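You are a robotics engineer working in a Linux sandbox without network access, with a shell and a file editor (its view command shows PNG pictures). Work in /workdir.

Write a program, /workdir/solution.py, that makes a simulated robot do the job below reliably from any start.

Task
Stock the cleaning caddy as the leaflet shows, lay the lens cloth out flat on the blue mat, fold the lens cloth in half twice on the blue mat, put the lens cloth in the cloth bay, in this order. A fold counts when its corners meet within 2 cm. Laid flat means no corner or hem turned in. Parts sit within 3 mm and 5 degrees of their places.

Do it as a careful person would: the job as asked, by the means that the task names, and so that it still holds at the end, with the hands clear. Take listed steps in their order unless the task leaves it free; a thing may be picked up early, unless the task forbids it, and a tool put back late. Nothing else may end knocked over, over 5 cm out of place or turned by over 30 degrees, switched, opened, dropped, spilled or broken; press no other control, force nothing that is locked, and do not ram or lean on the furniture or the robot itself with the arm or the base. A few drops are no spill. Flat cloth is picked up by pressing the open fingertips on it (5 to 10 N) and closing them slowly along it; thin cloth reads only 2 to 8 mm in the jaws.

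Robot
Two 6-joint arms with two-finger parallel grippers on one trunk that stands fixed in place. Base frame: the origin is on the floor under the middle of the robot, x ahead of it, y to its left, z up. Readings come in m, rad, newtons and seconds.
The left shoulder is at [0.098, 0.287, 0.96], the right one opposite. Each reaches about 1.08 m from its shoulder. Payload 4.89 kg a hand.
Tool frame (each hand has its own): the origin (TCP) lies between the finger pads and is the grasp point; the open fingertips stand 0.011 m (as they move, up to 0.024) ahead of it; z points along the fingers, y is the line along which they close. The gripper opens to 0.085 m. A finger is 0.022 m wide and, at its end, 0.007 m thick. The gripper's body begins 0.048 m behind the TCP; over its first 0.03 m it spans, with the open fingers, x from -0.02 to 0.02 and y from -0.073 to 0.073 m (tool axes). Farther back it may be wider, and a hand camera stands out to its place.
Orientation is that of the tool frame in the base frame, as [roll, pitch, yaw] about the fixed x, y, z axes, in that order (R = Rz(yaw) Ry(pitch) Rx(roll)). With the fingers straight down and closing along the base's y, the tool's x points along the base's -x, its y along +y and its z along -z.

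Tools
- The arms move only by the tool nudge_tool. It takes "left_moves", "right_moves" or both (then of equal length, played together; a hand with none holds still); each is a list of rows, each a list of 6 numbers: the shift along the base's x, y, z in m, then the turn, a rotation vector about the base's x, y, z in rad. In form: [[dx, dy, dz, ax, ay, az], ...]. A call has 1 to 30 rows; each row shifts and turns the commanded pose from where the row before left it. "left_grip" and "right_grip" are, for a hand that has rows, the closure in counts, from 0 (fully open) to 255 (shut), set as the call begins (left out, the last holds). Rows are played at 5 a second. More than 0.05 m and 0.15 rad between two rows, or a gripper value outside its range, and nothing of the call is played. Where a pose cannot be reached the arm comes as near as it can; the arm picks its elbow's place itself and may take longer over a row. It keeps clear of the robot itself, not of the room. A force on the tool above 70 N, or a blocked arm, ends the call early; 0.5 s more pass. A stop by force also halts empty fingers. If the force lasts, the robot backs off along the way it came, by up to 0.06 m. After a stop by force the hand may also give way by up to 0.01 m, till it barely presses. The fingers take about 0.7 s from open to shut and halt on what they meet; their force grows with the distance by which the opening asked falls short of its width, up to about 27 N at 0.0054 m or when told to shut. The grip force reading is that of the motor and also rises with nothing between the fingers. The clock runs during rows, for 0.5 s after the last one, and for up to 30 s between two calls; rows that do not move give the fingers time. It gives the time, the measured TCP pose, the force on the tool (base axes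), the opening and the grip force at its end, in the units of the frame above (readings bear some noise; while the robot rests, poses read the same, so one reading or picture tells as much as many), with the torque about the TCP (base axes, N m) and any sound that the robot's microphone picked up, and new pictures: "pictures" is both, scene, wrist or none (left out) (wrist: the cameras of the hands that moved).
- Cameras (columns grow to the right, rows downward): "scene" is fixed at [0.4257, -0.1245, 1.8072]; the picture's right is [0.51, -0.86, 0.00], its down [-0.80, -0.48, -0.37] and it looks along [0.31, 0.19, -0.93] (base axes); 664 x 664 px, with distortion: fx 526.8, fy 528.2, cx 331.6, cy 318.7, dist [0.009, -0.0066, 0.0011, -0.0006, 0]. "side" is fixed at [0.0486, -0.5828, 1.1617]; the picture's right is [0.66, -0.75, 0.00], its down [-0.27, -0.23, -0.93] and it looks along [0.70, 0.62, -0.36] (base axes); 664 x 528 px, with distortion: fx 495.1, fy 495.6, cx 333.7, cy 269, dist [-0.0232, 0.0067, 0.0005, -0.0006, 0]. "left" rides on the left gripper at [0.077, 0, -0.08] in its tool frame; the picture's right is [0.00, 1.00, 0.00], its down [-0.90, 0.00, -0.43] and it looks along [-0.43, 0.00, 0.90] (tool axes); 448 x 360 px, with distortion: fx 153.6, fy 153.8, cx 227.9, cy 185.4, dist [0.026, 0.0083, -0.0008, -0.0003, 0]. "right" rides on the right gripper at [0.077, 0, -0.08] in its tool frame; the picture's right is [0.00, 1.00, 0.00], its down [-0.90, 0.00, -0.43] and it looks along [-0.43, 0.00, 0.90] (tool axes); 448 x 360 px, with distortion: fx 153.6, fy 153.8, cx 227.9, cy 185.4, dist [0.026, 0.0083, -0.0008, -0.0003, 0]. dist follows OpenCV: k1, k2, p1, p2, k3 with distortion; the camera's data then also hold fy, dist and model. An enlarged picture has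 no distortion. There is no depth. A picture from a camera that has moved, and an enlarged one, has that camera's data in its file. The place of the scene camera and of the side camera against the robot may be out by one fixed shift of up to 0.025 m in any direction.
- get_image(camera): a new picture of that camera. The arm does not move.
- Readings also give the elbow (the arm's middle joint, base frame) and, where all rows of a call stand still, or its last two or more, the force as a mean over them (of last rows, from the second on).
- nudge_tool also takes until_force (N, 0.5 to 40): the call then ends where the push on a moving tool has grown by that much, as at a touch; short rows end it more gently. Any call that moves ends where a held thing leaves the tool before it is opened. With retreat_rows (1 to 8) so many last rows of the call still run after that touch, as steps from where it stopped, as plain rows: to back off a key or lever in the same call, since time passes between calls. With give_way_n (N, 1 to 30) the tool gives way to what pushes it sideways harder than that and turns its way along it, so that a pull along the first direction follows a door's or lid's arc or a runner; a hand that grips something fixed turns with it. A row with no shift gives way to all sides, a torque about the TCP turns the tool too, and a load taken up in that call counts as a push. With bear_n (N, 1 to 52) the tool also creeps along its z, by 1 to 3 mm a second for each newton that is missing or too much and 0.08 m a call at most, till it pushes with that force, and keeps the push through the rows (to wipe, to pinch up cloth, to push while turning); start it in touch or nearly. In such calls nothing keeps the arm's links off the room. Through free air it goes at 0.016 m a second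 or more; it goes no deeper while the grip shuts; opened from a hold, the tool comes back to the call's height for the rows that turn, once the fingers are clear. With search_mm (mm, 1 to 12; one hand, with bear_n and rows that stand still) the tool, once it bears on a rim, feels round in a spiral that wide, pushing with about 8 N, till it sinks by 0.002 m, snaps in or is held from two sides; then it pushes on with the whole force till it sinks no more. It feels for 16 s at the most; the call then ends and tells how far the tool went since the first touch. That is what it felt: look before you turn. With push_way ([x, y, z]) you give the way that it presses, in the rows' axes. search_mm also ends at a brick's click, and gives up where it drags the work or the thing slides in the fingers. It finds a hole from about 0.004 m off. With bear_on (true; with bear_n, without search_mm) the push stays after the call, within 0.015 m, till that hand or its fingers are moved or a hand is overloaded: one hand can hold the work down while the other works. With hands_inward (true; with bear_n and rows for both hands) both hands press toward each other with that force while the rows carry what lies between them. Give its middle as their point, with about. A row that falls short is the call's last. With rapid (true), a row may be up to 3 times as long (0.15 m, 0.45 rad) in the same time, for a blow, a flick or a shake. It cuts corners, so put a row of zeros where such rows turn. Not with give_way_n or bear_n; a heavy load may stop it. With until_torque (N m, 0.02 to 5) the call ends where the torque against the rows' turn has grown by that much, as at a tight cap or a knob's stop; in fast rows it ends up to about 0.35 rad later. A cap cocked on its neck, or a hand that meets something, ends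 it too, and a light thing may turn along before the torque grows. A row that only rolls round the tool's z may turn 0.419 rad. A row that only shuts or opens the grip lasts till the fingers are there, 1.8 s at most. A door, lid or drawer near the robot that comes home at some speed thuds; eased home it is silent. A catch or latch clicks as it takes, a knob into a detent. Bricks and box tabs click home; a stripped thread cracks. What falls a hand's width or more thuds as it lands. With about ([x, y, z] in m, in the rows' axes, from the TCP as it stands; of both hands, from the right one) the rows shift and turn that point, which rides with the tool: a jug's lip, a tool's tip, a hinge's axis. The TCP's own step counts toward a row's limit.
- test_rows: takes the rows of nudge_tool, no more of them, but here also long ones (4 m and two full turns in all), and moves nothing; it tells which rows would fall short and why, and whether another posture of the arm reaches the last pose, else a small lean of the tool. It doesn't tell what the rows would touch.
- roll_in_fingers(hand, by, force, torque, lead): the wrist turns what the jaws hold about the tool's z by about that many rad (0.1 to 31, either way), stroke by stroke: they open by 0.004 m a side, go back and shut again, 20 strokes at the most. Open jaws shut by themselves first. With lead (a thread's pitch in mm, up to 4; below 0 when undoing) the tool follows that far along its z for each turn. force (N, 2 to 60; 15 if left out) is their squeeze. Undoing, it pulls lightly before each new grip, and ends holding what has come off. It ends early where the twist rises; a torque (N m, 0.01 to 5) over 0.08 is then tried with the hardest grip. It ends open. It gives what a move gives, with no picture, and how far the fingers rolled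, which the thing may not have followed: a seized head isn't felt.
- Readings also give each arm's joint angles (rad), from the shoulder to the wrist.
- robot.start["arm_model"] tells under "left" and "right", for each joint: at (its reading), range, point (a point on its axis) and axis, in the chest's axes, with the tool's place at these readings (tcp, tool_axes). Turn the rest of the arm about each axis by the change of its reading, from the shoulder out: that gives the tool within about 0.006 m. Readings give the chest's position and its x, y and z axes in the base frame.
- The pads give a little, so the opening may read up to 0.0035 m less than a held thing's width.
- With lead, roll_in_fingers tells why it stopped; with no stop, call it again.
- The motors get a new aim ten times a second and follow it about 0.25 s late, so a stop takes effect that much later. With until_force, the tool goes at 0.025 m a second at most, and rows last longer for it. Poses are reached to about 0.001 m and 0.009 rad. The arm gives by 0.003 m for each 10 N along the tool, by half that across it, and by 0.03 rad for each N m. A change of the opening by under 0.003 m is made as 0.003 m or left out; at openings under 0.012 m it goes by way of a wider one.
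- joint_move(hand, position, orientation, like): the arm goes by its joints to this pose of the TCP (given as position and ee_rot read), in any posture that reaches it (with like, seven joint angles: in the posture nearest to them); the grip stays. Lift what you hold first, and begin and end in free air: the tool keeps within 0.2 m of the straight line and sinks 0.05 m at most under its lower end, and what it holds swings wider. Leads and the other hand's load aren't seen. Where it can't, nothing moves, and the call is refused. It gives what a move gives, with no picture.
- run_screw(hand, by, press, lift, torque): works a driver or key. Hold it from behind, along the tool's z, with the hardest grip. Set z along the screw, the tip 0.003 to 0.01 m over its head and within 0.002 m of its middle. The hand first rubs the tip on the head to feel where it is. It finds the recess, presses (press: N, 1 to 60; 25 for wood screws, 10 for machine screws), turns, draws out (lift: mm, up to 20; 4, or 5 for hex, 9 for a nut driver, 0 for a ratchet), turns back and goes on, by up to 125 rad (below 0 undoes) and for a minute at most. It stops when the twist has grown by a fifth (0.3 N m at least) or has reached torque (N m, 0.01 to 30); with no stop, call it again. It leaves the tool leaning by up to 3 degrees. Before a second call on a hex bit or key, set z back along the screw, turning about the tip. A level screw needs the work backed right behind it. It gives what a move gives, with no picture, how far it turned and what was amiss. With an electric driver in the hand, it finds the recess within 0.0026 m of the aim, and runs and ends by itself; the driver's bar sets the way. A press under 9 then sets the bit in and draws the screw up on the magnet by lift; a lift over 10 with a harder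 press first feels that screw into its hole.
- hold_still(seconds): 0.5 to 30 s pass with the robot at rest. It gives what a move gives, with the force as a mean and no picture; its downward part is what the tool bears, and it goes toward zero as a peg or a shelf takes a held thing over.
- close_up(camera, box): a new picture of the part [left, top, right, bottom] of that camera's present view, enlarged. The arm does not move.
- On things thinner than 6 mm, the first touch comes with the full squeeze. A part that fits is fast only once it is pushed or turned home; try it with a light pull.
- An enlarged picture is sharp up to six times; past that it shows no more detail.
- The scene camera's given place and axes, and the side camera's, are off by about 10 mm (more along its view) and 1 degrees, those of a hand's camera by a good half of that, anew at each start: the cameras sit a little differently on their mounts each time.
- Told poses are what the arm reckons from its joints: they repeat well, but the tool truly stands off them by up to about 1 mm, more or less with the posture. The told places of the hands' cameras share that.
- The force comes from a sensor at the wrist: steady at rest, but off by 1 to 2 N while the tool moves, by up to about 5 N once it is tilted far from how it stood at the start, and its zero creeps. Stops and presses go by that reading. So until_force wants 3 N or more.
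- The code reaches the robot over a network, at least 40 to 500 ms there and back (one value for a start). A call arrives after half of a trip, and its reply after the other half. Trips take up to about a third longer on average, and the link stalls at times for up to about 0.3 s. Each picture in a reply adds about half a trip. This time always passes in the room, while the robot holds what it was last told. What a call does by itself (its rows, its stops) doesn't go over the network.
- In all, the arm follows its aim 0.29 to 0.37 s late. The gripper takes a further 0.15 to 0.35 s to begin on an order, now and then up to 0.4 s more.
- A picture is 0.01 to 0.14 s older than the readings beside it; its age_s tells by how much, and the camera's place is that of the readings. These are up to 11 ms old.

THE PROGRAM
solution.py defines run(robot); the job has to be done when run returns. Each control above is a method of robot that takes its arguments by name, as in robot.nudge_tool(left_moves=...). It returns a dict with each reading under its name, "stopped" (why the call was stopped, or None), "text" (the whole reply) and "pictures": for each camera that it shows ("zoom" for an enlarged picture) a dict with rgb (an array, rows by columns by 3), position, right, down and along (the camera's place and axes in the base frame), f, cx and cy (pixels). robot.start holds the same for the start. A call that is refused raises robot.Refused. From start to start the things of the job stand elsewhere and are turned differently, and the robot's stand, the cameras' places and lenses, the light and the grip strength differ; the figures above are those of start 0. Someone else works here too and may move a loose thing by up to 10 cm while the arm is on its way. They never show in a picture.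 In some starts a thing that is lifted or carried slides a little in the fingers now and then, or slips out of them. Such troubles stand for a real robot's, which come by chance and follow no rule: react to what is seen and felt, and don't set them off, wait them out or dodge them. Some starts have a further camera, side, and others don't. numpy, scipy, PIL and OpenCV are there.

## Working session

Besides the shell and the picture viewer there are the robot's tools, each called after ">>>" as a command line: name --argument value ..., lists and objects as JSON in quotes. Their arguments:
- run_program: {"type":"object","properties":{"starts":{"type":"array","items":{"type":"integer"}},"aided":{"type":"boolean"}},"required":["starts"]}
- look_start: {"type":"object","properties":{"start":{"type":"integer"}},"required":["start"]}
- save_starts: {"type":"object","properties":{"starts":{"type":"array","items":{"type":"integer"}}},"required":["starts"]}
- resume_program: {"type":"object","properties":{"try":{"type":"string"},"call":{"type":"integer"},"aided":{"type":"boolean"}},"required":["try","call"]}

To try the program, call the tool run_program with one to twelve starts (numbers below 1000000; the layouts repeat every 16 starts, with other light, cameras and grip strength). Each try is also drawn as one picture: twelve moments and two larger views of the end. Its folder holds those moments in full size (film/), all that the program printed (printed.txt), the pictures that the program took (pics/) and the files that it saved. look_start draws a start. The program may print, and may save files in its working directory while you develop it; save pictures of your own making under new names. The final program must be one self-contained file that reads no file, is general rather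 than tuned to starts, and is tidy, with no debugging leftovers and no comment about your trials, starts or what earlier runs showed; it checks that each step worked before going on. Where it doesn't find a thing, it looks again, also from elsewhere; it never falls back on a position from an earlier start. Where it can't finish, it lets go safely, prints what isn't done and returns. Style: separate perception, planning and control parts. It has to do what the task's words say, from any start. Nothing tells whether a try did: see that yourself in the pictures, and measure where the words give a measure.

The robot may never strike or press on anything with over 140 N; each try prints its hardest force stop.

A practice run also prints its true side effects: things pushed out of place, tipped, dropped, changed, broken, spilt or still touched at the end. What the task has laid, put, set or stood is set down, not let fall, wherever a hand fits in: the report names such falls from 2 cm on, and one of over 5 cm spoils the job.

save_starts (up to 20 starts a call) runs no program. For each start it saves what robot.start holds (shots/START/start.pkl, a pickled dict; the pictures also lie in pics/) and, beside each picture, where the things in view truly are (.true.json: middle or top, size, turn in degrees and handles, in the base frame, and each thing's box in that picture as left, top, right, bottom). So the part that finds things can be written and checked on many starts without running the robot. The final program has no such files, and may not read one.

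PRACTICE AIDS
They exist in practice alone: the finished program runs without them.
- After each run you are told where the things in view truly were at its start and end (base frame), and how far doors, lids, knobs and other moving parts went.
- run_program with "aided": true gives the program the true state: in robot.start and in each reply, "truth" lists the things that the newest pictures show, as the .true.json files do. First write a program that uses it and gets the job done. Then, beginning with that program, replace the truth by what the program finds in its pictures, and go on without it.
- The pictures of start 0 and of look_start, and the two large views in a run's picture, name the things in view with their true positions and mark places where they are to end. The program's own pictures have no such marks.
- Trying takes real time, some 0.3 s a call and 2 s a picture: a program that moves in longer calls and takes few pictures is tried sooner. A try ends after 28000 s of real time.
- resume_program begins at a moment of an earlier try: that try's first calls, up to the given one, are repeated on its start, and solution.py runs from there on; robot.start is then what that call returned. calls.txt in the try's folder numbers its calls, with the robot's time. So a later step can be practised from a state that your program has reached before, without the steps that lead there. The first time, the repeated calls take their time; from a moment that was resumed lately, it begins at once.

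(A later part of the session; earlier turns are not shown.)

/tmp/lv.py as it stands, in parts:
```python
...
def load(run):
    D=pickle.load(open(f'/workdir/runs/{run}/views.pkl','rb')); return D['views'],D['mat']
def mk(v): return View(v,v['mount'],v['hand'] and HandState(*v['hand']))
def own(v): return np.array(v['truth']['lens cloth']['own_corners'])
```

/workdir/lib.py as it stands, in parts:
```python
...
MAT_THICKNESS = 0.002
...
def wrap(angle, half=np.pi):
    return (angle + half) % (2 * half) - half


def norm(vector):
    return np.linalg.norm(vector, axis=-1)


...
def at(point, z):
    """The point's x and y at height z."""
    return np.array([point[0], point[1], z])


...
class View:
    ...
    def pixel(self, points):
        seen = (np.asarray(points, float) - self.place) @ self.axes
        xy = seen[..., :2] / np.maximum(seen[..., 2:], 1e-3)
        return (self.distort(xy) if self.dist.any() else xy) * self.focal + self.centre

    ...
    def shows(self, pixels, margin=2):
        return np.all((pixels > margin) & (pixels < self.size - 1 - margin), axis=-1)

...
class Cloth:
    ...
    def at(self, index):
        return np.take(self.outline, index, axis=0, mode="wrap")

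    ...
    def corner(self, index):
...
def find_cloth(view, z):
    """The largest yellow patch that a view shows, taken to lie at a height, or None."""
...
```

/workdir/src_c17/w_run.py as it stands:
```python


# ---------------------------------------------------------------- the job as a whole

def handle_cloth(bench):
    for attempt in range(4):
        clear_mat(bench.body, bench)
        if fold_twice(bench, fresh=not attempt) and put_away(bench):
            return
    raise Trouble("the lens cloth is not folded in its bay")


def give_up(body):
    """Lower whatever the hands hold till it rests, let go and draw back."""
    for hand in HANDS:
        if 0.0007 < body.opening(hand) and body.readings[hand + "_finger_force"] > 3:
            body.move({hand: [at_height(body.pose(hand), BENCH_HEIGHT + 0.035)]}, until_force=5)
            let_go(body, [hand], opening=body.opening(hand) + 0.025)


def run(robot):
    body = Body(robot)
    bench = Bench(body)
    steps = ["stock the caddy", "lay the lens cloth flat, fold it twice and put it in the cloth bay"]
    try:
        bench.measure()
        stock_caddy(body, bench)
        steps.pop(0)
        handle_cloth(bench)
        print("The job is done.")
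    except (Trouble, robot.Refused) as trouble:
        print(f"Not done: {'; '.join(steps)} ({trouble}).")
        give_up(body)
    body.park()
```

```bash
cd /workdir && cat src/h_cloth.py; cat /tmp/a1.py; cat /tmp/lv.py
```

```text
# ---------------------------------------------------------------- perception: the cloth

class Plan:
    """A view laid out on a level plane, a millimetre a cell; rows run along x and columns along y."""
    CELL = 0.001

    def __init__(self, view, middle, radius):
        steps = np.arange(-radius, radius, self.CELL)
        self.origin = middle - [radius, radius, 0]
        pixels = view.pixel(middle + np.stack(np.meshgrid(steps, steps, [0], indexing="ij"), axis=-1)[:, :, 0])
        self.rgb = view.sample(pixels) * view.shows(pixels)[..., None]

    def points(self, cells):
        return self.origin + self.CELL * np.column_stack([cells, np.zeros(len(cells))])


def yellow(rgb):
    red, green, blue = np.moveaxis(cv2.GaussianBlur(rgb, (0, 0), 1.0), -1, 0)
    return ((np.minimum(red, green) - blue) / (red + green + blue + 20) > 0.15) & (green > 0.68 * red)


def evenly(outline, step):
    """A closed outline, smoothed, counter-clockwise and with its points one step apart."""
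    outline = uniform_filter1d(outline, 3, axis=0, mode="wrap")
    if np.cross(outline, np.roll(outline, -1, axis=0))[:, 2].sum() < 0:
        outline = outline[::-1]
    closed = np.vstack([outline, outline[:1]])
    lengths = np.r_[0, np.cumsum(norm(np.diff(closed, axis=0)))]
    return np.column_stack([np.interp(np.arange(0, lengths[-1], step), lengths, c) for c in closed.T])


def side_axes(side):
    """The directions along a side of the cloth, counter-clockwise, and across it into the cloth."""
    along = unit(side[-len(side) // 6] - side[len(side) // 6])
    return along, np.cross(UP, along)


@dataclass
class Corner:
    """A sharp place of the cloth's outline."""
    point: np.ndarray
    inward: float       # the direction that halves it
    angle: float = np.pi / 2
    notch: float = 0.0  # how sharply the outline bends in beside it, as it does where one layer lies across another
    side: int = 1       # 1 if the notch follows it counter-clockwise round the cloth, else -1
    unfolded: np.ndarray = None     # the shift that would take it back over the next edge, if that is the fold of its flap

    @property
    def turned(self):
        return self.notch > 0.6


class Cloth:
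    """The cloth as it shows from above."""
    STEP = 0.002

    def __init__(self, plan, cells):
        self.outline = evenly(plan.points(cells), self.STEP)
        mask = cv2.fillPoly(np.zeros(plan.rgb.shape[:2], np.uint8), [cells[:, ::-1].astype(np.int32)], 1)
        self.middle = plan.points(np.argwhere(mask)).mean(axis=0)
        self.spread = mask.sum() * plan.CELL ** 2 / CLOTH ** 2

    def bends(self, length):
        """How far the outline turns at each point, over a length to either side; above 0 at a corner, below at a notch."""
        count = round(length / self.STEP)
        before, after = self.outline - np.roll(self.outline, count, axis=0), np.roll(self.outline, -count, axis=0) - self.outline
        return wrap(bearing(after.T) - bearing(before.T))

    def at(self, index):
        return np.take(self.outline, index, axis=0, mode="wrap")

    @cached_property
    def tips(self):
        """The outline's sharp places, as indices."""
        bends = self.bends(0.01)
        return np.flatnonzero((bends > 0.8) & (bends == maximum_filter1d(bends, 11, mode="wrap")))

    def corner(self, index):
        bends = self.bends(0.008)
        runs = {side: 1 + ((side * (self.tips - index) - 1) % len(self.outline)).min() for side in (1, -1)}
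        notches = {side: -np.take(bends, index + side * np.arange(min(runs[side], 13)), mode="wrap").min() for side in runs}
        side = max(notches, key=notches.get)
        point, end = self.at(index), index - side * min(runs[-side], 75)
        across = np.cross(UP, unit(self.at(end - side * 40) - self.at(end - side * 5)))
        before, after = (unit(self.at(index + k * 5) - self.at(index + k)) for k in (-1, 1))
        return Corner(point, bearing(before + after), np.arccos(before @ after), notches[side], side,
                      2 * across * ((self.at(end - side * 5) - point) @ across))

    def tip(self, index):
        """A point of the outline, taken as a corner."""
        return Corner(self.at(index), bearing(sum(unit(self.at(index + k) - self.at(index)) for k in (-15, 15))))

    def far_tip(self, point):
        return self.tip(norm(self.outline - point).argmax())

    @cached_property
    def corners(self):
        """The four points of the outline that span the most, as indices in the outline's order."""
        hull = np.sort(cv2.convexHull(self.outline[:, :2].astype(np.float32), returnPoints=False)[:, 0])
        points = self.outline[hull]
        ways = points[None] - points[:, None]
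        areas = np.cross(ways[:, :, None], ways[:, None])[..., 2]
        a, b = np.unravel_index(np.ptp(areas, axis=2).argmax(), ways.shape[:2])
        return np.sort(hull[[a, b, areas[a, b].argmin(), areas[a, b].argmax()]])

    @cached_property
    def sides(self):
        """The outline from each of the four corners to the next."""
        ends = [*self.corners, self.corners[0] + len(self.outline)]
        return [self.at(range(a, b + 1)) for a, b in zip(ends, ends[1:])]

    def side(self, direction):
        """The side that faces a direction."""
        return max(self.sides, key=lambda side: side.mean(axis=0) @ direction)

    def blunt(self, point):
        """Whether the outline lacks a sharp corner at a point, as it does where the corner is turned in."""
        return self.bends(0.016)[norm(self.outline - point) < 0.007].max() < 1.08

    @cached_property
    def size(self):
        """The short and the long side of the smallest rectangle round it."""
        return np.sort(cv2.minAreaRect(self.outline[:, :2].astype(np.float32))[1])

    @property
    def square(self):
        """Whether all four corners show, each in its place."""
        return all(norm(side[0] - side[-1]) > 0.268 and not self.blunt(side[0]) for side in self.sides)

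    @property
    def flat(self):
        return self.spread > 0.89 and self.square

    def folded(self, times):
        """Whether the outline is that of the cloth folded in half so many times."""
        excess = self.size - CLOTH / np.array([2, times])
        return -0.02 < excess.min() and excess.max() < 0.026 and self.spread * CLOTH ** 2 > 0.8 * self.size.prod()

    def unmoved(self, view, point):
        """Whether another view shows the cloth's edge near a point at the same place."""
        inward = np.cross(UP, unit(np.roll(self.outline, -3, axis=0) - np.roll(self.outline, 3, axis=0)))
        near = norm(self.outline - point) < 0.06
        inner, outer = (cloth_share(view, (self.outline + offset * inward)[near]) for offset in (0.012, -0.015))
        return inner - outer > 0.25

    def edge(self, point, direction):
        """Where the way from a point along a direction last leaves the cloth."""
        offsets = self.outline - point
        aside = abs(offsets @ np.cross(UP, direction))
        return point + direction * (offsets @ direction)[aside <= max(self.STEP, aside.min())].max()

    def corner_near(self, guess, way, outward):
        """Where the edges that face `way` and `outward` meet, at the corner nearest to a guess."""
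        near = self.outline[np.argsort(norm(self.outline - guess))[:70]]
        tip = near[(near @ (way + outward)).argmax()]
        beside = self.edge(tip - way * 0.025 - outward * 0.03, outward)
        return self.edge(beside - outward * 0.02, way) + outward * 0.02

    def ends(self, direction):
        """The two corners of the side that faces a direction, counter-clockwise."""
        side = self.side(direction)
        along, inward = side_axes(side)
        return [self.corner_near(side[0], -inward, -along), self.corner_near(side[-1], -inward, along)]


def find_cloth(view, z):
    """The largest yellow patch that a view shows, taken to lie at a height, or None."""
    patches = blobs(yellow(view.rgb), 150)
    if not patches:
        return None
    points = view.on_plane(patches[0], z)
    plan = Plan(view, (points.min(axis=0) + points.max(axis=0)) / 2, min(0.3, np.ptp(points, axis=0).max() / 2 + 0.02))
    patches = blobs(yellow(plan.rgb), 1500)
    return Cloth(plan, patches[0][:, ::-1]) if patches else None


def cloth_share(view, points):
    """The share of some points at which a view shows the cloth."""
    columns, rows = np.clip(view.pixel(points), 0, view.size - 1).astype(int).T
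    return yellow(view.rgb)[rows, columns].mean()


def find_corners(views, z):
    """The corners of the cloth that show in both of two views, each at its own height."""
    seen = []
    for view in views:
        cloth = find_cloth(view, z)
        seen.append([cloth.corner(index) for index in cloth.tips if view.shows(view.pixel(cloth.at(index)), 10)] if cloth else [])
    corners = []
    for a, b in product(*seen):
        rays = np.column_stack([views[0].place - a.point, b.point - views[1].place])
        shares = np.linalg.lstsq(rays, b.point - a.point, rcond=None)[0]
        point = a.point + shares[0] * rays[:, 0]
        miss = norm(rays @ shares - b.point + a.point)
        if miss < 0.004 and abs(wrap(a.inward - b.inward)) < 0.5 and -0.02 < point[2] - z < 0.05:
            corners.append(replace(max(a, b, key=lambda corner: corner.notch), point=point,
                                   inward=a.inward + wrap(b.inward - a.inward) / 2, angle=(a.angle + b.angle) / 2))
    return corners

exec(open('/tmp/lv.py').read())
V,mat=load('052_start201'); ims=[]
for v in V:
    if 163<=v['call']<=170:
        w=mk(v); c=find_cloth(w,0.75); print(v['call'],v['camera'],w.place,own(v)[0],w.pixel(own(v)[0]))
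        if c:
            for i in c.tips: k=c.corner(i); print('    ',k.point,round(k.inward,2),round(k.notch,2),w.shows(w.pixel(k.point),10))
        ims.append(cv2.resize(v['rgb'],(400,320))[:,:,::-1])
cv2.imwrite('/workdir/v/b.png',np.hstack(ims))
V,mat=load('052_start192')
v=[v for v in V if v['call']<=370][-1]; c=find_cloth(mk(v),mat[3]+0.0025); print(c.ends(-AHEAD),own(v))
import sys,os,pickle; sys.path.insert(0,'/workdir')
exec(open('/workdir/lib.py').read())
np.set_printoptions(precision=4, suppress=True, linewidth=170)
def load(run):
    D=pickle.load(open(f'/workdir/runs/{run}/views.pkl','rb')); return D['views'],D['mat']
def mk(v): return View(v,v['mount'],v['hand'] and HandState(*v['hand']))
def own(v): return np.array(v['truth']['lens cloth']['own_corners'])
```

```bash
cd /workdir && cat src/t_stock.py | sed -n 1,170p; cat src/w_run.py; cat src/s_control.py; cat src/a_head.py
```

```text
# ---------------------------------------------------------------- the job: getting to know the bench

DOWN = [0.0, 0.0, -1.0]


class Bench:
    """What is known of the things on the bench, and the looks that bring it up to date."""

    def __init__(self, body):
        self.body = body
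        self.mat = None
        self.edge = None
        self.caddy = None
        self.loose = {}
        self.stocked = []
        self.fallen = set()
        self.heap = np.zeros((0, 3))

    @property
    def height(self):
        return self.mat[3] - MAT_THICKNESS

    def point(self, x, y, z=0.0):
        """A point given from the middle of the mat."""
        return placed([x, y, z], self.mat, self.mat[3])

    def on_bench(self, point):
        x, y, _ = local(point, self.mat)
        return -0.25 < x < 0.3 and abs(y) < 0.8

    def caddy_at(self, pose, slack):
        return norm((self.caddy.pose - pose)[:2]) < slack and abs(wrap(self.caddy.pose[2] - pose[2])) < 5 * slack

    def obstacles(self, without=None):
        parts = [*self.loose.values(), *map(self.caddy.seated, self.stocked)]
        return [part for part in parts if part.kind is not without]

    def floor(self, point):
        """The height of the bench or the mat at a point."""
        return self.mat[3] if abs(local(point, self.mat)[:2]).max() < MAT / 2 else self.height

    def relief(self, without=None):
        shapes = [points for part in self.obstacles(without) for _, points in part.pieces()]
        shapes += [placed(rectangle(0, 0, (MAT, MAT), 0), self.mat, self.mat[3]), placed(LEAFLET, self.mat, self.height),
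                   placed(rectangle(0, 0, CADDY, 0), self.caddy.pose, self.caddy.top), self.heap]
        return Relief(self.mat, filter(len, shapes))

    def free_spots(self, near, relief):
        """Level places with room round them, the nearest to a point first."""
        spots = [self.point(x, y) for x in np.arange(-0.1, 0.11, 0.025) for y in np.arange(-0.1, 0.56, 0.025)
                 if abs(y - MAT / 2) > 0.03]
        spots = [at(spot, self.floor(spot)) for spot in spots
                 if relief.lack(np.vstack([circle(*spot[:2], radius, spot[2] + 0.003, 24) for radius in (0.02, 0.045, 0.07)])) < 0]
        return sorted(spots, key=lambda spot: norm(spot - near))

    def measure(self):
        """Find the mat, and from it and the fingers how the cameras truly sit."""
        body = self.body
        for _ in range(3):
            body.park()
            self.mat = find_mat(body.view("scene"))
            if self.mat is None:
                continue
            views = [body.view("scene", self.point(0, 0), 0.3)]
            for x, y, z, yaw in ((-0.12, 0.22, 0.26, -1.4), (-0.1, 0.17, 0.22, 0.0), (-0.1, 0.14, 0.22, 1.4)):
                body.move({hand: [Pose(self.point(x, SIDE[hand] * y, z), SIDE[hand] * yaw)] for hand in HANDS},
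                          {hand: STROKE for hand in HANDS}, rest=1)
                views += [body.view(hand) for hand in HANDS]
            if calibrate(views, self.mat, body.mounts) > 0.12:
                self.edge = find_bench_edge(views[0], self.mat)
                return
        raise Trouble("the blue mat was not found")

    def look_for_caddy(self):
        body = self.body
        body.park()
        for attempt in range(3):
            rough = search_caddy(body.view("scene"), self.point(0, -0.25), (0.22, 0.45), self.mat[3] + CADDY_HEIGHT - 0.001, self.stocked)
            caddy = fit_caddy(rough, body.view("scene", rough.point(0, 0), 0.22), 0.004, self.stocked)
            if caddy.score > 0.7:
                self.caddy = caddy
                return
            view = self.look_down("right", self.point(-0.1, -0.2 * attempt))
            caddy = search_caddy(view, self.point(0, -0.25), (0.22, 0.45), rough.top, self.stocked)
            body.park()
            if caddy.score > 0.6:
                self.caddy = caddy
                return
        raise Trouble("the caddy was not found")

    def look_down(self, hand, point, yaw=np.pi * 0.9):
        """A hand's picture of the bench round a point, from high above it."""
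        self.body.move({hand: [tips_at(hand, at(point, self.height + 0.25), SIDE[hand] * -yaw)]}, {hand: STROKE}, rest=1)
        return self.body.view(hand)

    def check_caddy(self, view):
        """Bring the caddy's pose up to date from a hand's view; tells whether it was seen."""
        caddy = fit_caddy(self.caddy, view, 0.008, self.stocked)
        if caddy.score < 0.45:
            caddy = search_caddy(view, self.caddy.pose, (0.13, 0.13), self.caddy.top, self.stocked)
        if caddy.score >= 0.45:
            self.caddy = caddy
        return caddy.score >= 0.45

    def look_for_parts(self):
        """Find all parts that are not in their wells: by the scene camera, then from the hand."""
        body = self.body
        body.park()
        self.loose = {}
        for look in (lambda: body.view("scene", self.point(-0.02, 0.4), 0.3),
                     lambda: body.view("scene", self.point(0, 0), 0.3),
                     lambda: self.look_down("left", self.point(-0.1, 0.15)),
                     lambda: self.look_down("left", self.point(-0.1, 0.45)),
                     lambda: self.look_down("left", self.point(0.0, 0.3), 0.0)):
            view = look()
            self.find_parts([kind for kind in KINDS if kind not in self.stocked and kind not in self.loose], view)
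            if len(self.loose) + len(self.stocked) == len(KINDS):
                return

    def find_parts(self, kinds, view):
        """Search a view for parts, the plainest first, each keeping the others off its place."""
        for kind in sorted(kinds, key=lambda kind: (kind in self.fallen, sum(colour == "white" for colour, _ in kind.pieces))):
            others = self.obstacles(kind)

            def free(spot, in_caddy):
                return (self.on_bench(spot) and (caddy_gap(self.caddy.pose, spot[None]) < 0) == in_caddy
                        and all(part.distance(at(spot, part.middle[2])) > 0.008 for part in others))

            ways = [(self.height, False, False)]
            if kind in self.fallen:
                ways += [(self.height, False, True), *product((self.caddy.top, self.caddy.top - WELL_DEPTH), [True], (False, True))]
            parts = [search(kind, view, floor, partial(free, in_caddy=in_caddy), lying) for floor, in_caddy, lying in ways]
            part = min(filter(None, parts), key=worst_last, default=None)
            if part and part.score > SURE:
                beside = caddy_gap(self.caddy.pose, part.middle[None]) > 0
                self.loose[kind] = replace(part, foot=part.foot + UP * beside * (self.floor(part.middle) - self.height))

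    def look_for_heap(self):
        view = self.body.view("scene")
        outlines = blobs(view.likeness("yellow") > 0.6, 300)
        if outlines:
            self.heap = view.on_plane(outlines[0], self.height + 0.008) + UP * 0.008


# ---------------------------------------------------------------- the job: stocking the caddy

def at_height(pose, z):
    return pose.raised(z - pose.position[2])


def move_caddy(body, bench, goal, slack):
    """Take the caddy with the right hand and bring it to a pose: the empty one is lifted, the full one is drawn."""
    def plan():
        found = plan_drag("right", bench.caddy, caddy_route(bench.caddy.pose, goal, bench.mat), bench.stocked, bench.obstacles())
        if found is None:
            raise Trouble("no grip on the caddy is free")
        return found

    for _ in range(8):
        before = bench.caddy
        if bench.caddy_at(goal, slack):
            return
        (first, *_), _, opening = plan()
        body.move({"right": [tips_at("right", first.tip + UP * 0.13, first.yaw, first.lean)]}, {"right": opening}, rest=1)
        if bench.check_caddy(body.view("right")) and norm((bench.caddy.pose - before.pose)[:2]) < 0.01:
            poses, width, opening = plan()
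            body.move({"right": [poses[0].raised(0.03)]}, {"right": opening}, step=0.03)
            if not body.move({"right": poses[:1]}, until_force=8):
                body.jaws({"right": 0.0})


# ---------------------------------------------------------------- the job as a whole

def handle_cloth(bench):
    """Lay the cloth flat, fold it and put it away; if that goes wrong, begin with it anew."""
    for attempt in range(4):
        clear_mat(bench.body, bench)
        cloth = lay_flat(bench, fresh=not attempt)
        print("The lens cloth lies flat.")
        if fold_twice(bench, cloth) and put_away(bench):
            return
        fetch_cloth(bench)
    raise Trouble("the lens cloth does not stay folded")


def give_up(body):
    """Lower whatever the hands hold till it rests, let go and draw back."""
    for hand in HANDS:
        if body.opening(hand) > 0.0007 and body.readings[hand + "_finger_force"] > 3:
            body.move({hand: [at_height(body.pose(hand), BENCH_HEIGHT + 0.035)]}, until_force=5)
            let_go(body, [hand], opening=body.opening(hand) + 0.025)


def run(robot):
    body = Body(robot)
    bench = Bench(body)
    open_steps = ["stock the caddy", "lay the lens cloth flat, fold it twice and put it in the cloth bay"]
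    try:
        bench.measure()
        stock_caddy(body, bench)
        open_steps.pop(0)
        print("The caddy is stocked.")
        handle_cloth(bench)
        print("The lens cloth lies in the cloth bay; the job is done.")
    except Exception as trouble:
        print(f"Not done: {'; '.join(open_steps)} ({trouble}).")
        give_up(body)
    body.park()

# ---------------------------------------------------------------- control: hands and cameras

class Trouble(Exception):
    """A step that did not work and cannot be put right."""


class Body:
    """The robot's hands and cameras, with their newest readings."""

    def __init__(self, robot):
        self.robot = robot
        self.readings = dict(robot.start)
        self.mounts = {camera: np.zeros(6) for camera in MOUNT_ERROR}
        self.first_views = {camera: self.view(camera) for camera in self.mounts}

    def note(self, reply):
        self.readings.update({key: value for key, value in reply.items() if key.startswith(HANDS)})
        return reply

    def state(self, hand):
        axes = Rotation.from_euler("xyz", self.readings[hand + "_ee_rot"]).as_matrix()
        return HandState(np.array(self.readings[hand + "_position"], float), axes, self.opening(hand))

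    def pose(self, hand):
        state = self.state(hand)
        across = np.cross(-UP, state.axes[:, 2])
        lean = unit(across) * np.arctan2(norm(across), -state.axes[2, 2])
        yaw = bearing(-(turn(-lean) @ state.axes)[:, 0])
        return Pose(state.position, usable_yaw(hand, state.position, yaw), lean)

    def tip(self, hand):
        return self.pose(hand).tip

    def opening(self, hand):
        return self.readings[hand + "_opening"]

    def force(self, hand):
        return np.array(self.readings[hand + "_force"], float)

    def view(self, camera, point=None, radius=None):
        """A new picture; with a point, an enlarged one of what lies within the radius round it."""
        hand = self.state(camera) if camera in HANDS else None
        if point is None:
            picture = self.robot.get_image(camera=camera)["pictures"][camera]
        else:
            first = self.first_views[camera]
            if hand:
                point = first.hand.position + first.hand.axes @ hand.axes.T @ (point - hand.position)
            picture = self.robot.close_up(camera=camera, box=first.box(point, radius))["pictures"]["zoom"]
        return View(picture, self.mounts[camera], hand)

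    def play(self, rows, openings=None, **options):
        """Play rows for one hand or both; gives the reason if they were stopped."""
        grips = {hand + "_grip": int(np.clip(round(255 * (1 - opening / STROKE)), 0, 255))
                 for hand, opening in (openings or {}).items()}
        for first in range(0, max(map(len, rows.values())), 30):
            moves = {hand + "_moves": np.asarray(part[first:first + 30], float).tolist() for hand, part in rows.items()}
            reply = self.note(self.robot.nudge_tool(**moves, **grips, **options))
            if reply["stopped"]:
                return reply["stopped"]
        return None

    def rows_for(self, ways, step, spin):
        """Rows that take each hand through its list of poses, the hands in time with each other."""
        rows = {hand: [] for hand in ways}
        now = {hand: self.pose(hand) for hand in ways}
        for poses in zip(*ways.values()):
            goal = dict(zip(ways, poses))
            count = int(max(max(norm(goal[h].position - now[h].position) / step,
                                np.hypot(goal[h].yaw - now[h].yaw, norm(goal[h].lean - now[h].lean)) / spin)
                            for h in ways)) + 1
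            for hand in ways:
                between = [now[hand].toward(goal[hand], k / count) for k in range(count + 1)]
                rows[hand] += [np.r_[b.position - a.position, Rotation.from_matrix(b.axes @ a.axes.T).as_rotvec()]
                               for a, b in zip(between, between[1:])]
            now = goal
        return rows

    def move(self, ways, openings=None, step=0.045, spin=0.14, rest=0, **options):
        """Take the hands through their poses; gives the reason if they did not get there."""
        rows = self.rows_for(ways, step, spin)
        stopped = self.play({hand: part + [np.zeros(6)] * rest for hand, part in rows.items()}, openings, **options)
        if not stopped and any(norm(self.pose(hand).position - ways[hand][-1].position) > 0.015 for hand in ways):
            return "the arm fell short"
        return stopped

    def shift(self, shifts, count, openings=None, **options):
        rows = {hand: [np.r_[np.asarray(shift, float) / count, 0, 0, 0]] * count for hand, shift in shifts.items()}
        return self.play(rows, openings, **options)

    def stay(self, hands, count=1, openings=None, **options):
        return self.shift({hand: np.zeros(3) for hand in hands}, count, openings, **options)

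    def jaws(self, openings):
        return self.stay(openings, 1, openings)

    def travel(self, goals, openings=None):
        """Take the hands straight to their goals, one after the other if they would meet."""
        for hands in order_of_going({hand: self.pose(hand) for hand in HANDS}, goals):
            stopped = self.move({hand: [goals[hand]] for hand in hands}, openings and {hand: openings[hand] for hand in hands})
            if stopped:
                return stopped
        return None

    def park(self, hands=HANDS):
        """Up, and back to where the arms hide nothing from the scene camera."""
        low = {hand: self.pose(hand) for hand in hands if self.tip(hand)[2] < 0.9}
        if low:
            self.move({hand: [tips_at(hand, at(now.tip, 0.92), now.yaw, now.lean)] for hand, now in low.items()})
        return self.travel({hand: parked(hand) for hand in hands})
"""Stock the cleaning caddy, lay the lens cloth flat, fold it twice and put it in the cloth bay.

The file has five parts: the things of the job, geometry, perception, planning, and control with the job's steps.
"""
from dataclasses import dataclass, field, replace
from functools import cache, cached_property, partial
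from itertools import product

import cv2
import numpy as np
from scipy.ndimage import maximum_filter1d, uniform_filter1d
from scipy.optimize import least_squares
from scipy.sparse import csgraph, csr_matrix
from scipy.spatial.transform import Rotation
```

```bash
cd /workdir && cat > /tmp/a2.py <<'E'
exec(open('/tmp/lv.py').read())
V,mat=load('052_start201')
vs=[v for v in V if 160<=v['call']<=176]
for v in vs: print(v['call'],v['camera'])
W=[mk(v) for v in vs if v['camera']=='left']
for k in range(0,len(W)-1,2):
    views=W[k:k+2]; z=0.75
    seen=[]
    for view in views:
        cloth = find_cloth(view, z)
        seen.append([cloth.corner(index) for index in cloth.tips if view.shows(view.pixel(cloth.at(index)), 10)] if cloth else [])
    for a, b in product(*seen):
        rays = np.column_stack([views[0].place - a.point, b.point - views[1].place])
        shares = np.linalg.lstsq(rays, b.point - a.point, rcond=None)[0]
        point = a.point + shares[0] * rays[:, 0]
        miss = norm(rays @ shares - b.point + a.point)
        if miss<0.01: print(k,a.point,b.point,point,round(miss,4),round(wrap(a.inward-b.inward),2),a.notch,b.notch)
print(own(vs[0]))
E
python3 /tmp/a2.py; grep -n "CORNER\|corner" runs/052_start201/printed.txt | head -20; cat dev/wrap.py | head -80
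```

```text
161 scene
162 scene
164 left
166 left
168 left
170 left
173 scene
174 scene
176 left
0 [0.9574 0.1589 0.75  ] [0.9531 0.1521 0.75  ] [0.9573 0.1623 0.763 ] 0.0044 0.24 -0.0008400909763164321 0.0018805839051756479
0 [0.969  0.1834 0.75  ] [0.9685 0.1875 0.75  ] [0.9694 0.1819 0.7414] 0.0003 -0.11 1.225596024881279 1.5050927574689454
0 [0.9222 0.3989 0.75  ] [0.9531 0.1521 0.75  ] [0.9428 0.2989 0.9406] 0.0079 2.24 1.0416155184974785 0.0018805839051756479
0 [0.9222 0.3989 0.75  ] [0.9219 0.396  0.75  ] [0.9228 0.3959 0.7557] 0.0004 -0.12 1.0416155184974785 0.9341076378338982
0 [0.8483 0.3942 0.75  ] [0.8493 0.3903 0.75  ] [0.851  0.3903 0.7577] 0.0008 0.12 0.200396789987062 0.1871362895314017
2 [0.9231 0.3969 0.75  ] [0.9215 0.3954 0.75  ] [0.9231 0.3963 0.7528] 0.0018 -0.18 1.269036167040548 0.8817380111684123
[[0.923 0.397 0.756]
 [0.971 0.184 0.743]
 [0.956 0.35  0.744]
 [0.98  0.26  0.757]]

import traceback
BENCH=[None]; DEPTH=[0]
def safe(f,*a):
    try: f(*a)
    except Exception as e: log('   (log failed %r)'%e)
def traced(name,after=None,owner=None,quiet=False):
    f=getattr(owner,name) if owner else globals()[name]
    def g(*a,**k):
        if not quiet: log('[%d %.0f]'%(CLOCK[1],CLOCK[0]),' '*DEPTH[0]+'>',name,*[x.name for x in a if isinstance(x,Kind)])
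        DEPTH[0]+=1
        try: r=f(*a,**k)
        except Exception as e:
            if not getattr(e,'seen',0): e.seen=1; log('EXC',traceback.format_exc() if not isinstance(e,Trouble) else e)
            raise
        finally: DEPTH[0]-=1
        if after: safe(after,r,*a)
        return r
    if owner: setattr(owner,name,g)
    else: globals()[name]=g
def near(b,hands,tag):
    b.robot.get_image(camera=list(hands)[-1]) if TRUTH else 0
    log('   '+tag,[b.opening(h) for h in hands],*(['ABCD'[j]+h[0]+str(np.round((own()[j]-b.tip(h))*1000).astype(int)) for h in hands for j in range(4) if norm(own()[j]-b.tip(h))<0.06] if TRUTH else []))
def shot(c,bench,*a):
    v=VIEWS[-1][2]; T=own() if TRUTH else []; NS[0]+=1
    tag='r1' if c.spread>0.7 else 'f1' if c.folded(1) else 'x' if c.size[1]>0.21 or c.size[0]<0.11 else 'f2' if caddy_gap(bench.caddy.pose,c.middle[None])>0 else 'bay'
    log('[%d %.0f]'%(CLOCK[1],CLOCK[0]),'t%d'%NS[0],tag,'spread %.3f'%c.spread,'open',TRUTH and TRUTH['lens cloth'].get('lies_open'),'chords',np.array([norm(s[0]-s[-1]) for s in c.sides]).round(3),'size',c.size.round(3),'flat',c.flat,'room %.3f'%bay_room(bench.caddy,c.outline).min() if tag=='bay' else '')
    if tag not in('x','r1') and TRUTH: gaps(tag)
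    M=c.middle; r=0.24 if tag in('r1','x') else 0.18 if tag=='f1' else 0.11; im=topview(v,M,r).copy()
    for j,k in enumerate(T): cv2.circle(im,(int((M[1]+r-k[1])*250/r),int((M[0]+r-k[0])*250/r)),4,((255,0,0),(0,160,0),(0,0,0),(255,0,255))[j],1)
    cv2.imwrite('t%d%s.png'%(NS[0],tag),im[:,:,::-1])
for n in 'move_caddy stock_part set_down put_down_here open_by_flap open_by_diagonal lay_again smooth fold_once fold_again lift_folded lay_in_bay tidy_in_bay fetch_cloth trail_out lay_by_corners handle_cloth stock_caddy give_up take_corner'.split(): traced(n)
traced('look_at_cloth',shot,quiet=True)
traced('flatten',lambda r,bench,*a:log('   tip z %.1f lean %.2f'%((bench.body.tip('right')[2]-0.05-bench.mat[3])*1000,norm(bench.body.pose('right').lean))))
traced('lift_pinch',lambda r,b,h:near(b,h,'PINCH %s'%r),quiet=True)
traced('take_part',lambda r,*a:r or log('   not taken'),quiet=True)
traced('put_part',lambda r,b,bench,g,y:(r or log('   not put'),TRUTH and err(bench.caddy.seated(g.kind),'seated')),quiet=True)
traced('holds',lambda r,g:(not r or norm(g.held.middle-g.part.in_frame(g.first_view.hand).middle)>0) and log('   held',r,'%.2f'%g.held.score,(g.held.middle-g.part.in_frame(g.first_view.hand).middle).round(3)),Grasp,True)
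traced('look_for_caddy',lambda r,bench:(BENCH.__setitem__(0,bench),TRUTH and cad(bench,'')),Bench,True)
traced('look_for_parts',lambda r,bench:TRUTH and [err(p,'found') for p in bench.loose.values() if p.score<0.6 or not p.upright],Bench)
traced('unmoved',lambda r,*a:r or log('   MOVED'),Cloth,True)
traced('follow',lambda r,b,*a:r or log('   follow failed',[b.opening(h) for h in HANDS]),quiet=True)
traced('come_over',lambda r,*a:r and log('   come_over',r),quiet=True)
traced('sight_corners',lambda r,*a:TRUTH and cors(r,None),quiet=True)
traced('overhangs',lambda r,*a:log('   overhang',r),quiet=True)
traced('sight_hem',lambda r,bench,g:log('   hem off',(r.middle-g.middle).round(3),'width %.3f'%r.width),quiet=True)
traced('hand_clearance',lambda r,p,o,obs:DEPTH[0] and BENCH[0] and len(BENCH[0].stocked)==7 and r<0.012 and log('   clearance %.3f'%r),quiet=True)
_run=run
def run(robot):
    try: _run(Spy(robot))
    finally:
        log('END',CLOCK); dump(BENCH[0])
```

```bash
cd /workdir && grep -n "open_by_flap" -A14 runs/052_start201/printed.txt | head -60; sed -n 160,200p runs/052_start201/calls.txt | cut -c1-220; grep -n "open_by_flap" -A22 runs/052_start192/printed.txt | head -50; cat dev/dbg.py | head -60
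```

```text
160 262.5 s nudge_tool
161 262.6 s get_image
162 262.9 s close_up
163 267.9 s nudge_tool
164 268.1 s close_up
165 270.0 s nudge_tool
166 270.2 s close_up
167 271.9 s nudge_tool
168 272.1 s close_up
169 273.8 s nudge_tool
170 273.9 s close_up
171 275.5 s nudge_tool
172 280.1 s nudge_tool
173 280.2 s get_image
174 280.5 s close_up
175 285.7 s nudge_tool
176 285.9 s close_up
177 287.9 s nudge_tool
178 288.1 s close_up
179 289.9 s nudge_tool
180 290.0 s close_up
181 292.5 s nudge_tool
182 292.6 s close_up
183 295.1 s nudge_tool
184 299.6 s nudge_tool
185 299.7 s get_image
186 300.0 s close_up
187 303.6 s nudge_tool
188 305.0 s nudge_tool
189 307.2 s nudge_tool
190 309.1 s nudge_tool
191 315.1 s nudge_tool
192 316.4 s nudge_tool
193 316.5 s get_image
194 317.7 s nudge_tool
195 324.5 s nudge_tool
196 326.4 s nudge_tool
197 332.2 s nudge_tool
198 332.4 s get_image
199 332.6 s close_up
200 334.6 s nudge_tool

import builtins, os, pickle, time
np.set_printoptions(precision=4, suppress=True, linewidth=170)
_log=open('log.txt','w')
def log(*a): builtins.print(*a,file=_log,flush=True)
def variant(): return int(os.getcwd().split('start')[-1].split('_')[0])//16
TRUTH={}; CLOCK=[0,0]
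class Spy:
    def __init__(s,r): s._r=r; s.start=r.start; s.Refused=r.Refused; s._n(r.start)
    limit=staticmethod(lambda x:0)
    def _n(s,x):
        for t in x.get('truth') or []: TRUTH[t['name']]=t
        if 'clock' in x: CLOCK[0]=x['clock']
        if x.get('stopped') and 'as much as was asked' not in x['stopped']: log('   [%d %.0f] stopped:'%(CLOCK[1],CLOCK[0]),x['stopped'][:100])
        s.limit(x)
        s.text=x.get('text','')
        if 'short' in s.text and not x.get('stopped'): log('   [%d] text:'%CLOCK[1],s.text[:400].replace('\n',' '))
        return x
    def __getattr__(s,n):
        f=getattr(s._r,n)
        def g(**k): CLOCK[1]+=1; return s._n(f(**k))
        return g
def own(): return np.array(TRUTH['lens cloth']['own_corners'])
def cl(tag=''):
    t=TRUTH['lens cloth']; log('[%d %.0f]'%(CLOCK[1],CLOCK[0]),tag,'cloth',t['own_corners'],t.get('lies_open'),t.get('top_z'))
def save(name,v): cv2.imwrite(name+'.png',v.rgb[:,:,::-1].astype(np.uint8))
def topview(v,P,rad,z=0.744,n=500):
    a=np.linspace(rad,-rad,n); X,Y=np.meshgrid(P[0]+a,P[1]+a,indexing='ij')
    return v.sample(v.pixel(np.stack([X,Y,X*0+z],-1))).astype(np.uint8)
def top(b,name,P,rad=0.25):
    v=b.view('scene',P,rad*1.2); cl(name); cv2.imwrite(name+'.png',topview(v,P,rad)[:,:,::-1])
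def wz(b,name,h='left'): save(name,b.view(h,b.tip(h),0.05))
def err(p,tag):
    t=TRUTH[p.kind.name]; log('[%d %.0f]'%(CLOCK[1],CLOCK[0]),tag,p.kind.name,'%.2f'%p.score,np.round((p.foot+p.axes[:,2]*p.kind.height/2-t['centre'])*1000,1),'tilt',t['tilt'])
def cad(b,tag,goal=None):
    t=TRUTH['cleaning caddy']; c=b.caddy
    log('[%d %.0f]'%(CLOCK[1],CLOCK[0]),tag,'caddy %.2f'%c.score,c.pose,'top %.4f'%c.top,'err',np.round((c.pose[:2]-t['centre'][:2])*1000,1),round(np.degrees(c.pose[2])-t['yaw'],1),goal)
VIEWS=[]
_view=Body.view
def _v(self,camera,*a):
    v=_view(self,camera,*a); VIEWS.append((CLOCK[1],camera,v,dict(TRUTH))); return v
Body.view=_v
def dump(bench=None):
    out=[dict(call=c,camera=k,rgb=v.rgb.astype(np.uint8),position=v.told_place,right=v.told_axes[:,0],down=v.told_axes[:,1],along=v.told_axes[:,2],f=v.focal[0],fy=v.focal[1],cx=v.centre[0]+.5,cy=v.centre[1]+.5,dist=v.dist,mount=v.mount,hand=v.hand and (v.hand.position,v.hand.axes,v.hand.opening),truth=t) for c,k,v,t in VIEWS]
    pickle.dump(dict(views=out,mat=bench and bench.mat),open('views.pkl','wb'))
```

```bash
cd /workdir && grep -n "open_by_flap" -A10 runs/052_start201/log.txt | head -40 | cut -c1-250;  grep -n "open_by_flap" -A22 runs/052_start192/log.txt | head -40 | cut -c1-250; cat dev/cz.py | head -30
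```

```text
31:[162 262]  > open_by_flap
32-[166 270] corners
33-     [0.9692 0.1837 0.7446] in -157 ang 99 notch 1.46 side 1 [-0.0648 -0.0366] B [-1.8 -0.3  1.6]
34-     [0.9228 0.3964 0.7535] in -124 ang 106 notch 1.06 side -1 [-0.1337 -0.0448] A [-0.2 -0.6 -2.5]
35-     [0.8511 0.3906 0.7574] in -22 ang 71 notch 0.31 side 1 [0.0009 0.0075] A 
36-[170 274] corners
37-[174 280] t2 x spread 0.313 open 0.35 chords [0.038 0.232 0.249 0.23 ] size [0.225 0.249] flat False 
38:[174 280]  > open_by_flap
39-[178 288] corners
40-     [0.9691 0.182  0.7426] in -160 ang 105 notch 1.51 side 1 [-0.065  -0.0363] B [-1.9 -2.  -0.4]
41-     [0.9215 0.3962 0.7562] in -123 ang 100 notch 1.01 side -1 [-0.1291 -0.0442] A [-1.5 -0.8  0.2]
42-     [0.852  0.3898 0.7602] in -22 ang 74 notch 0.20 side 1 [0.0021 0.0135] A 
43-[182 292] corners
44-[186 300] t3 x spread 0.313 open 0.35 chords [0.039 0.231 0.25  0.227] size [0.225 0.249] flat False 
45-[186 300]  > open_by_diagonal
46-   PINCH True [0.0045] Al[28 12 -7]
47-[193 316]   > trail_out
48-[199 332] t4 x spread 0.420 open 0.46 chords [0.107 0.265 0.243 0.184] size [0.222 0.272] flat False 
31:[162 271]  > open_by_flap
32-[166 279] corners
33-     [0.8409 0.1308 0.761 ] in 96 ang 116 notch 0.03 side 1 [-0.038  -0.0016] B 
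34-     [0.857  0.147  0.7423] in -172 ang 101 notch 1.41 side 1 [-0.0677 -0.0152] B [-3.  -0.  -0.7]
35-     [0.8749 0.3671 0.7534] in -144 ang 99 notch 1.10 side -1 [-0.1388 -0.005 ] A [-2.1  0.1 -1.6]
36-     [0.8052 0.3788 0.7588] in -35 ang 73 notch 0.22 side 1 [0.0103 0.0213] A 
37-[170 283] corners
38-     [0.875  0.3661 0.7558] in -144 ang 101 notch 1.17 side -1 [-0.0835 -0.0635] A [-2.  -0.9  0.8]
39-[170 283]   > take_corner
40-   PINCH True [0.0017] Al[15 -1 -6]
41-   [178 306] stopped: stopped in row 12 (left hand): the held thing left the tool; the commanded pose is now the measured 
42-[184 315] t2 x spread 0.460 open 0.5 chords [0.247 0.277 0.261 0.093] size [0.25  0.283] flat False 
43-[184 315]  > open_by_diagonal
44-   PINCH True [0.0029] Al[-18   7   4]
45-[191 333]   > trail_out
46-[197 349] t3 x spread 0.248 open 0.29 chords [0.09  0.307 0.234 0.095] size [0.123 0.312] flat False 
47-   PINCH True [0.0029] Cl[18 -3 -6] Dl[-33  27  -8]
48-[206 371]   > trail_out
49-[212 388] t4 x spread 0.297 open 0.35 chords [0.207 0.226 0.029 0.34 ] size [0.139 0.37 ] flat False 
50-   PINCH True [0.0024] Ar[ -2 -23  31]
51-[228 443] t5 x spread 0.403 open 0.49 chords [0.286 0.142 0.109 0.339] size [0.235 0.302] flat False 
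52-   PINCH True [0.0024] Br[38 -8  3] Dr[ 14  25 -13]
53-[235 461]   > lay_by_corners
NS=[0]
def gaps(tag):
    T=own(); f=lambda v:'(%3.0f %3.0f %3.0f)'%tuple(v*1000); D=norm(T[:,None]-T)
    if D.max()>0.2: log('GAP %-4s'%tag,'D-A',f(T[3]-T[0]),'C-B',f(T[2]-T[1]))
    else: log('GAP %-4s'%tag,'rel B: C',f(T[2]-T[1]),'D',f(T[3]-T[1]),'A',f(T[0]-T[1]),'zB %.0f'%(T[1,2]*1000-742),'max xy %.0f xyz %.0f'%(norm((T[:,None]-T)[...,:2]).max()*1000,D.max()*1000))
def cors(cs,views):
    T=own(); log('[%d %.0f] corners'%(CLOCK[1],CLOCK[0]))
    for c in cs:
        j=norm(T-c.point).argmin(); log('    ',c.point,'in %.0f ang %.0f notch %.2f side %d'%(np.degrees(c.inward),np.degrees(c.angle),c.notch,c.side),c.unfolded[:2],'ABCD'[j],np.round((c.point-T[j])*1000,1) if norm(c.point-T[j])<0.02 else '')

def shot(bench,c):
    v=VIEWS[-1][2]; T=own(); NS[0]+=1
    tag='r1' if c.spread>0.7 else 'f1' if c.folded(1) else ('f2' if bench.caddy is None or caddy_gap(bench.caddy.pose,c.middle[None])>0 else 're') if c.folded(2) else 'x'
    cl(tag); log('   spread %.3f'%c.spread,'chords',np.array([norm(s[0]-s[-1]) for s in c.sides]),'size',c.size,'folds',len(c.folds),'gaps',np.round([norm(T[i]-T[j])*1000 for i,j in ((0,3),(1,2),(0,1),(2,3),(0,2),(1,3))]),'bulge %.3f %.3f'%(c.bulge(-AHEAD),c.bulge(AHEAD)))
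    M=c.middle; r=0.24 if c.size[1]>0.2 else 0.13; im=topview(v,M,r).copy()
    for j,k in enumerate(T): cv2.circle(im,(int((M[1]+r-k[1])*250/r),int((M[0]+r-k[0])*250/r)),4,((255,0,0),(0,160,0),(0,0,0),(255,0,255))[j],1)
    cv2.imwrite('t%d%s.png'%(NS[0],tag),im[:,:,::-1])
```

```bash
cd /workdir && cat > /tmp/a2.py <<'E'
exec(open('/tmp/lv.py').read())
V,mat=load('052_start201')
print(mat)
for calls in ((168,170),(180,182)):
  views=[mk(v) for v in V if v['call'] in calls]
  for z in (mat[3]-MAT_THICKNESS+0.01,0.749,0.7495,0.7505,0.751,0.752):
    seen=[]
    for view in views:
        cloth = find_cloth(view, z)
        seen.append([cloth.corner(index) for index in cloth.tips if view.shows(view.pixel(cloth.at(index)), 10)] if cloth else [])
    print(calls,z,[len(s) for s in seen])
    for a, b in product(*seen):
        rays = np.column_stack([views[0].place - a.point, b.point - views[1].place])
        shares = np.linalg.lstsq(rays, b.point - a.point, rcond=None)[0]
        point = a.point + shares[0] * rays[:, 0]
        miss = norm(rays @ shares - b.point + a.point)
        print('   ',a.point,b.point,point,round(miss,4),round(wrap(a.inward-b.inward),2),round(a.angle,2),round(b.angle,2))
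  ims=[v['rgb'][:,:,::-1] for v in V if v['call'] in calls]
cv2.imwrite('/workdir/v/b.png',np.hstack(ims))
E
python3 /tmp/a2.py
```

```text
[ 0.8187 -0.0761 -0.0024  0.7416]
(168, 170) 0.749619699252936 [1, 0]
(168, 170) 0.749 [1, 1]
    [0.9221 0.3982 0.749 ] [0.9202 0.3956 0.749 ] [0.922 0.397 0.754] 0.0021 -0.12 1.57 2.05
(168, 170) 0.7495 [1, 1]
    [0.9228 0.397  0.7495] [0.9219 0.3951 0.7495] [0.9228 0.3962 0.7532] 0.0011 -0.05 1.81 2.25
(168, 170) 0.7505 [1, 1]
    [0.9213 0.3977 0.7505] [0.9203 0.3959 0.7505] [0.9213 0.3969 0.7539] 0.0011 -0.16 1.57 2.07
(168, 170) 0.751 [1, 0]
(168, 170) 0.752 [1, 1]
    [0.9224 0.397  0.752 ] [0.9212 0.3961 0.752 ] [0.9223 0.3966 0.7537] 0.0012 -0.2 1.71 2.12
(180, 182) 0.749619699252936 [1, 0]
(180, 182) 0.749 [1, 1]
    [0.9217 0.3985 0.749 ] [0.9216 0.3947 0.749 ] [0.9217 0.3967 0.7567] 0.0006 -0.14 1.53 2.06
(180, 182) 0.7495 [1, 1]
    [0.9223 0.3982 0.7495] [0.9203 0.3949 0.7495] [0.9222 0.3967 0.7558] 0.0023 -0.17 1.64 2.09
(180, 182) 0.7505 [1, 1]
    [0.9218 0.3979 0.7505] [0.9216 0.395  0.7505] [0.9218 0.3965 0.7562] 0.0006 -0.17 1.63 2.09
(180, 182) 0.751 [1, 1]
    [0.9222 0.398  0.751 ] [0.9199 0.3954 0.751 ] [0.9222 0.3969 0.7557] 0.0025 -0.14 1.54 2.07
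(180, 182) 0.752 [1, 1]
    [0.9222 0.3974 0.752 ] [0.9204 0.3953 0.752 ] [0.9222 0.3965 0.7558] 0.0021 -0.18 1.71 2.07
```

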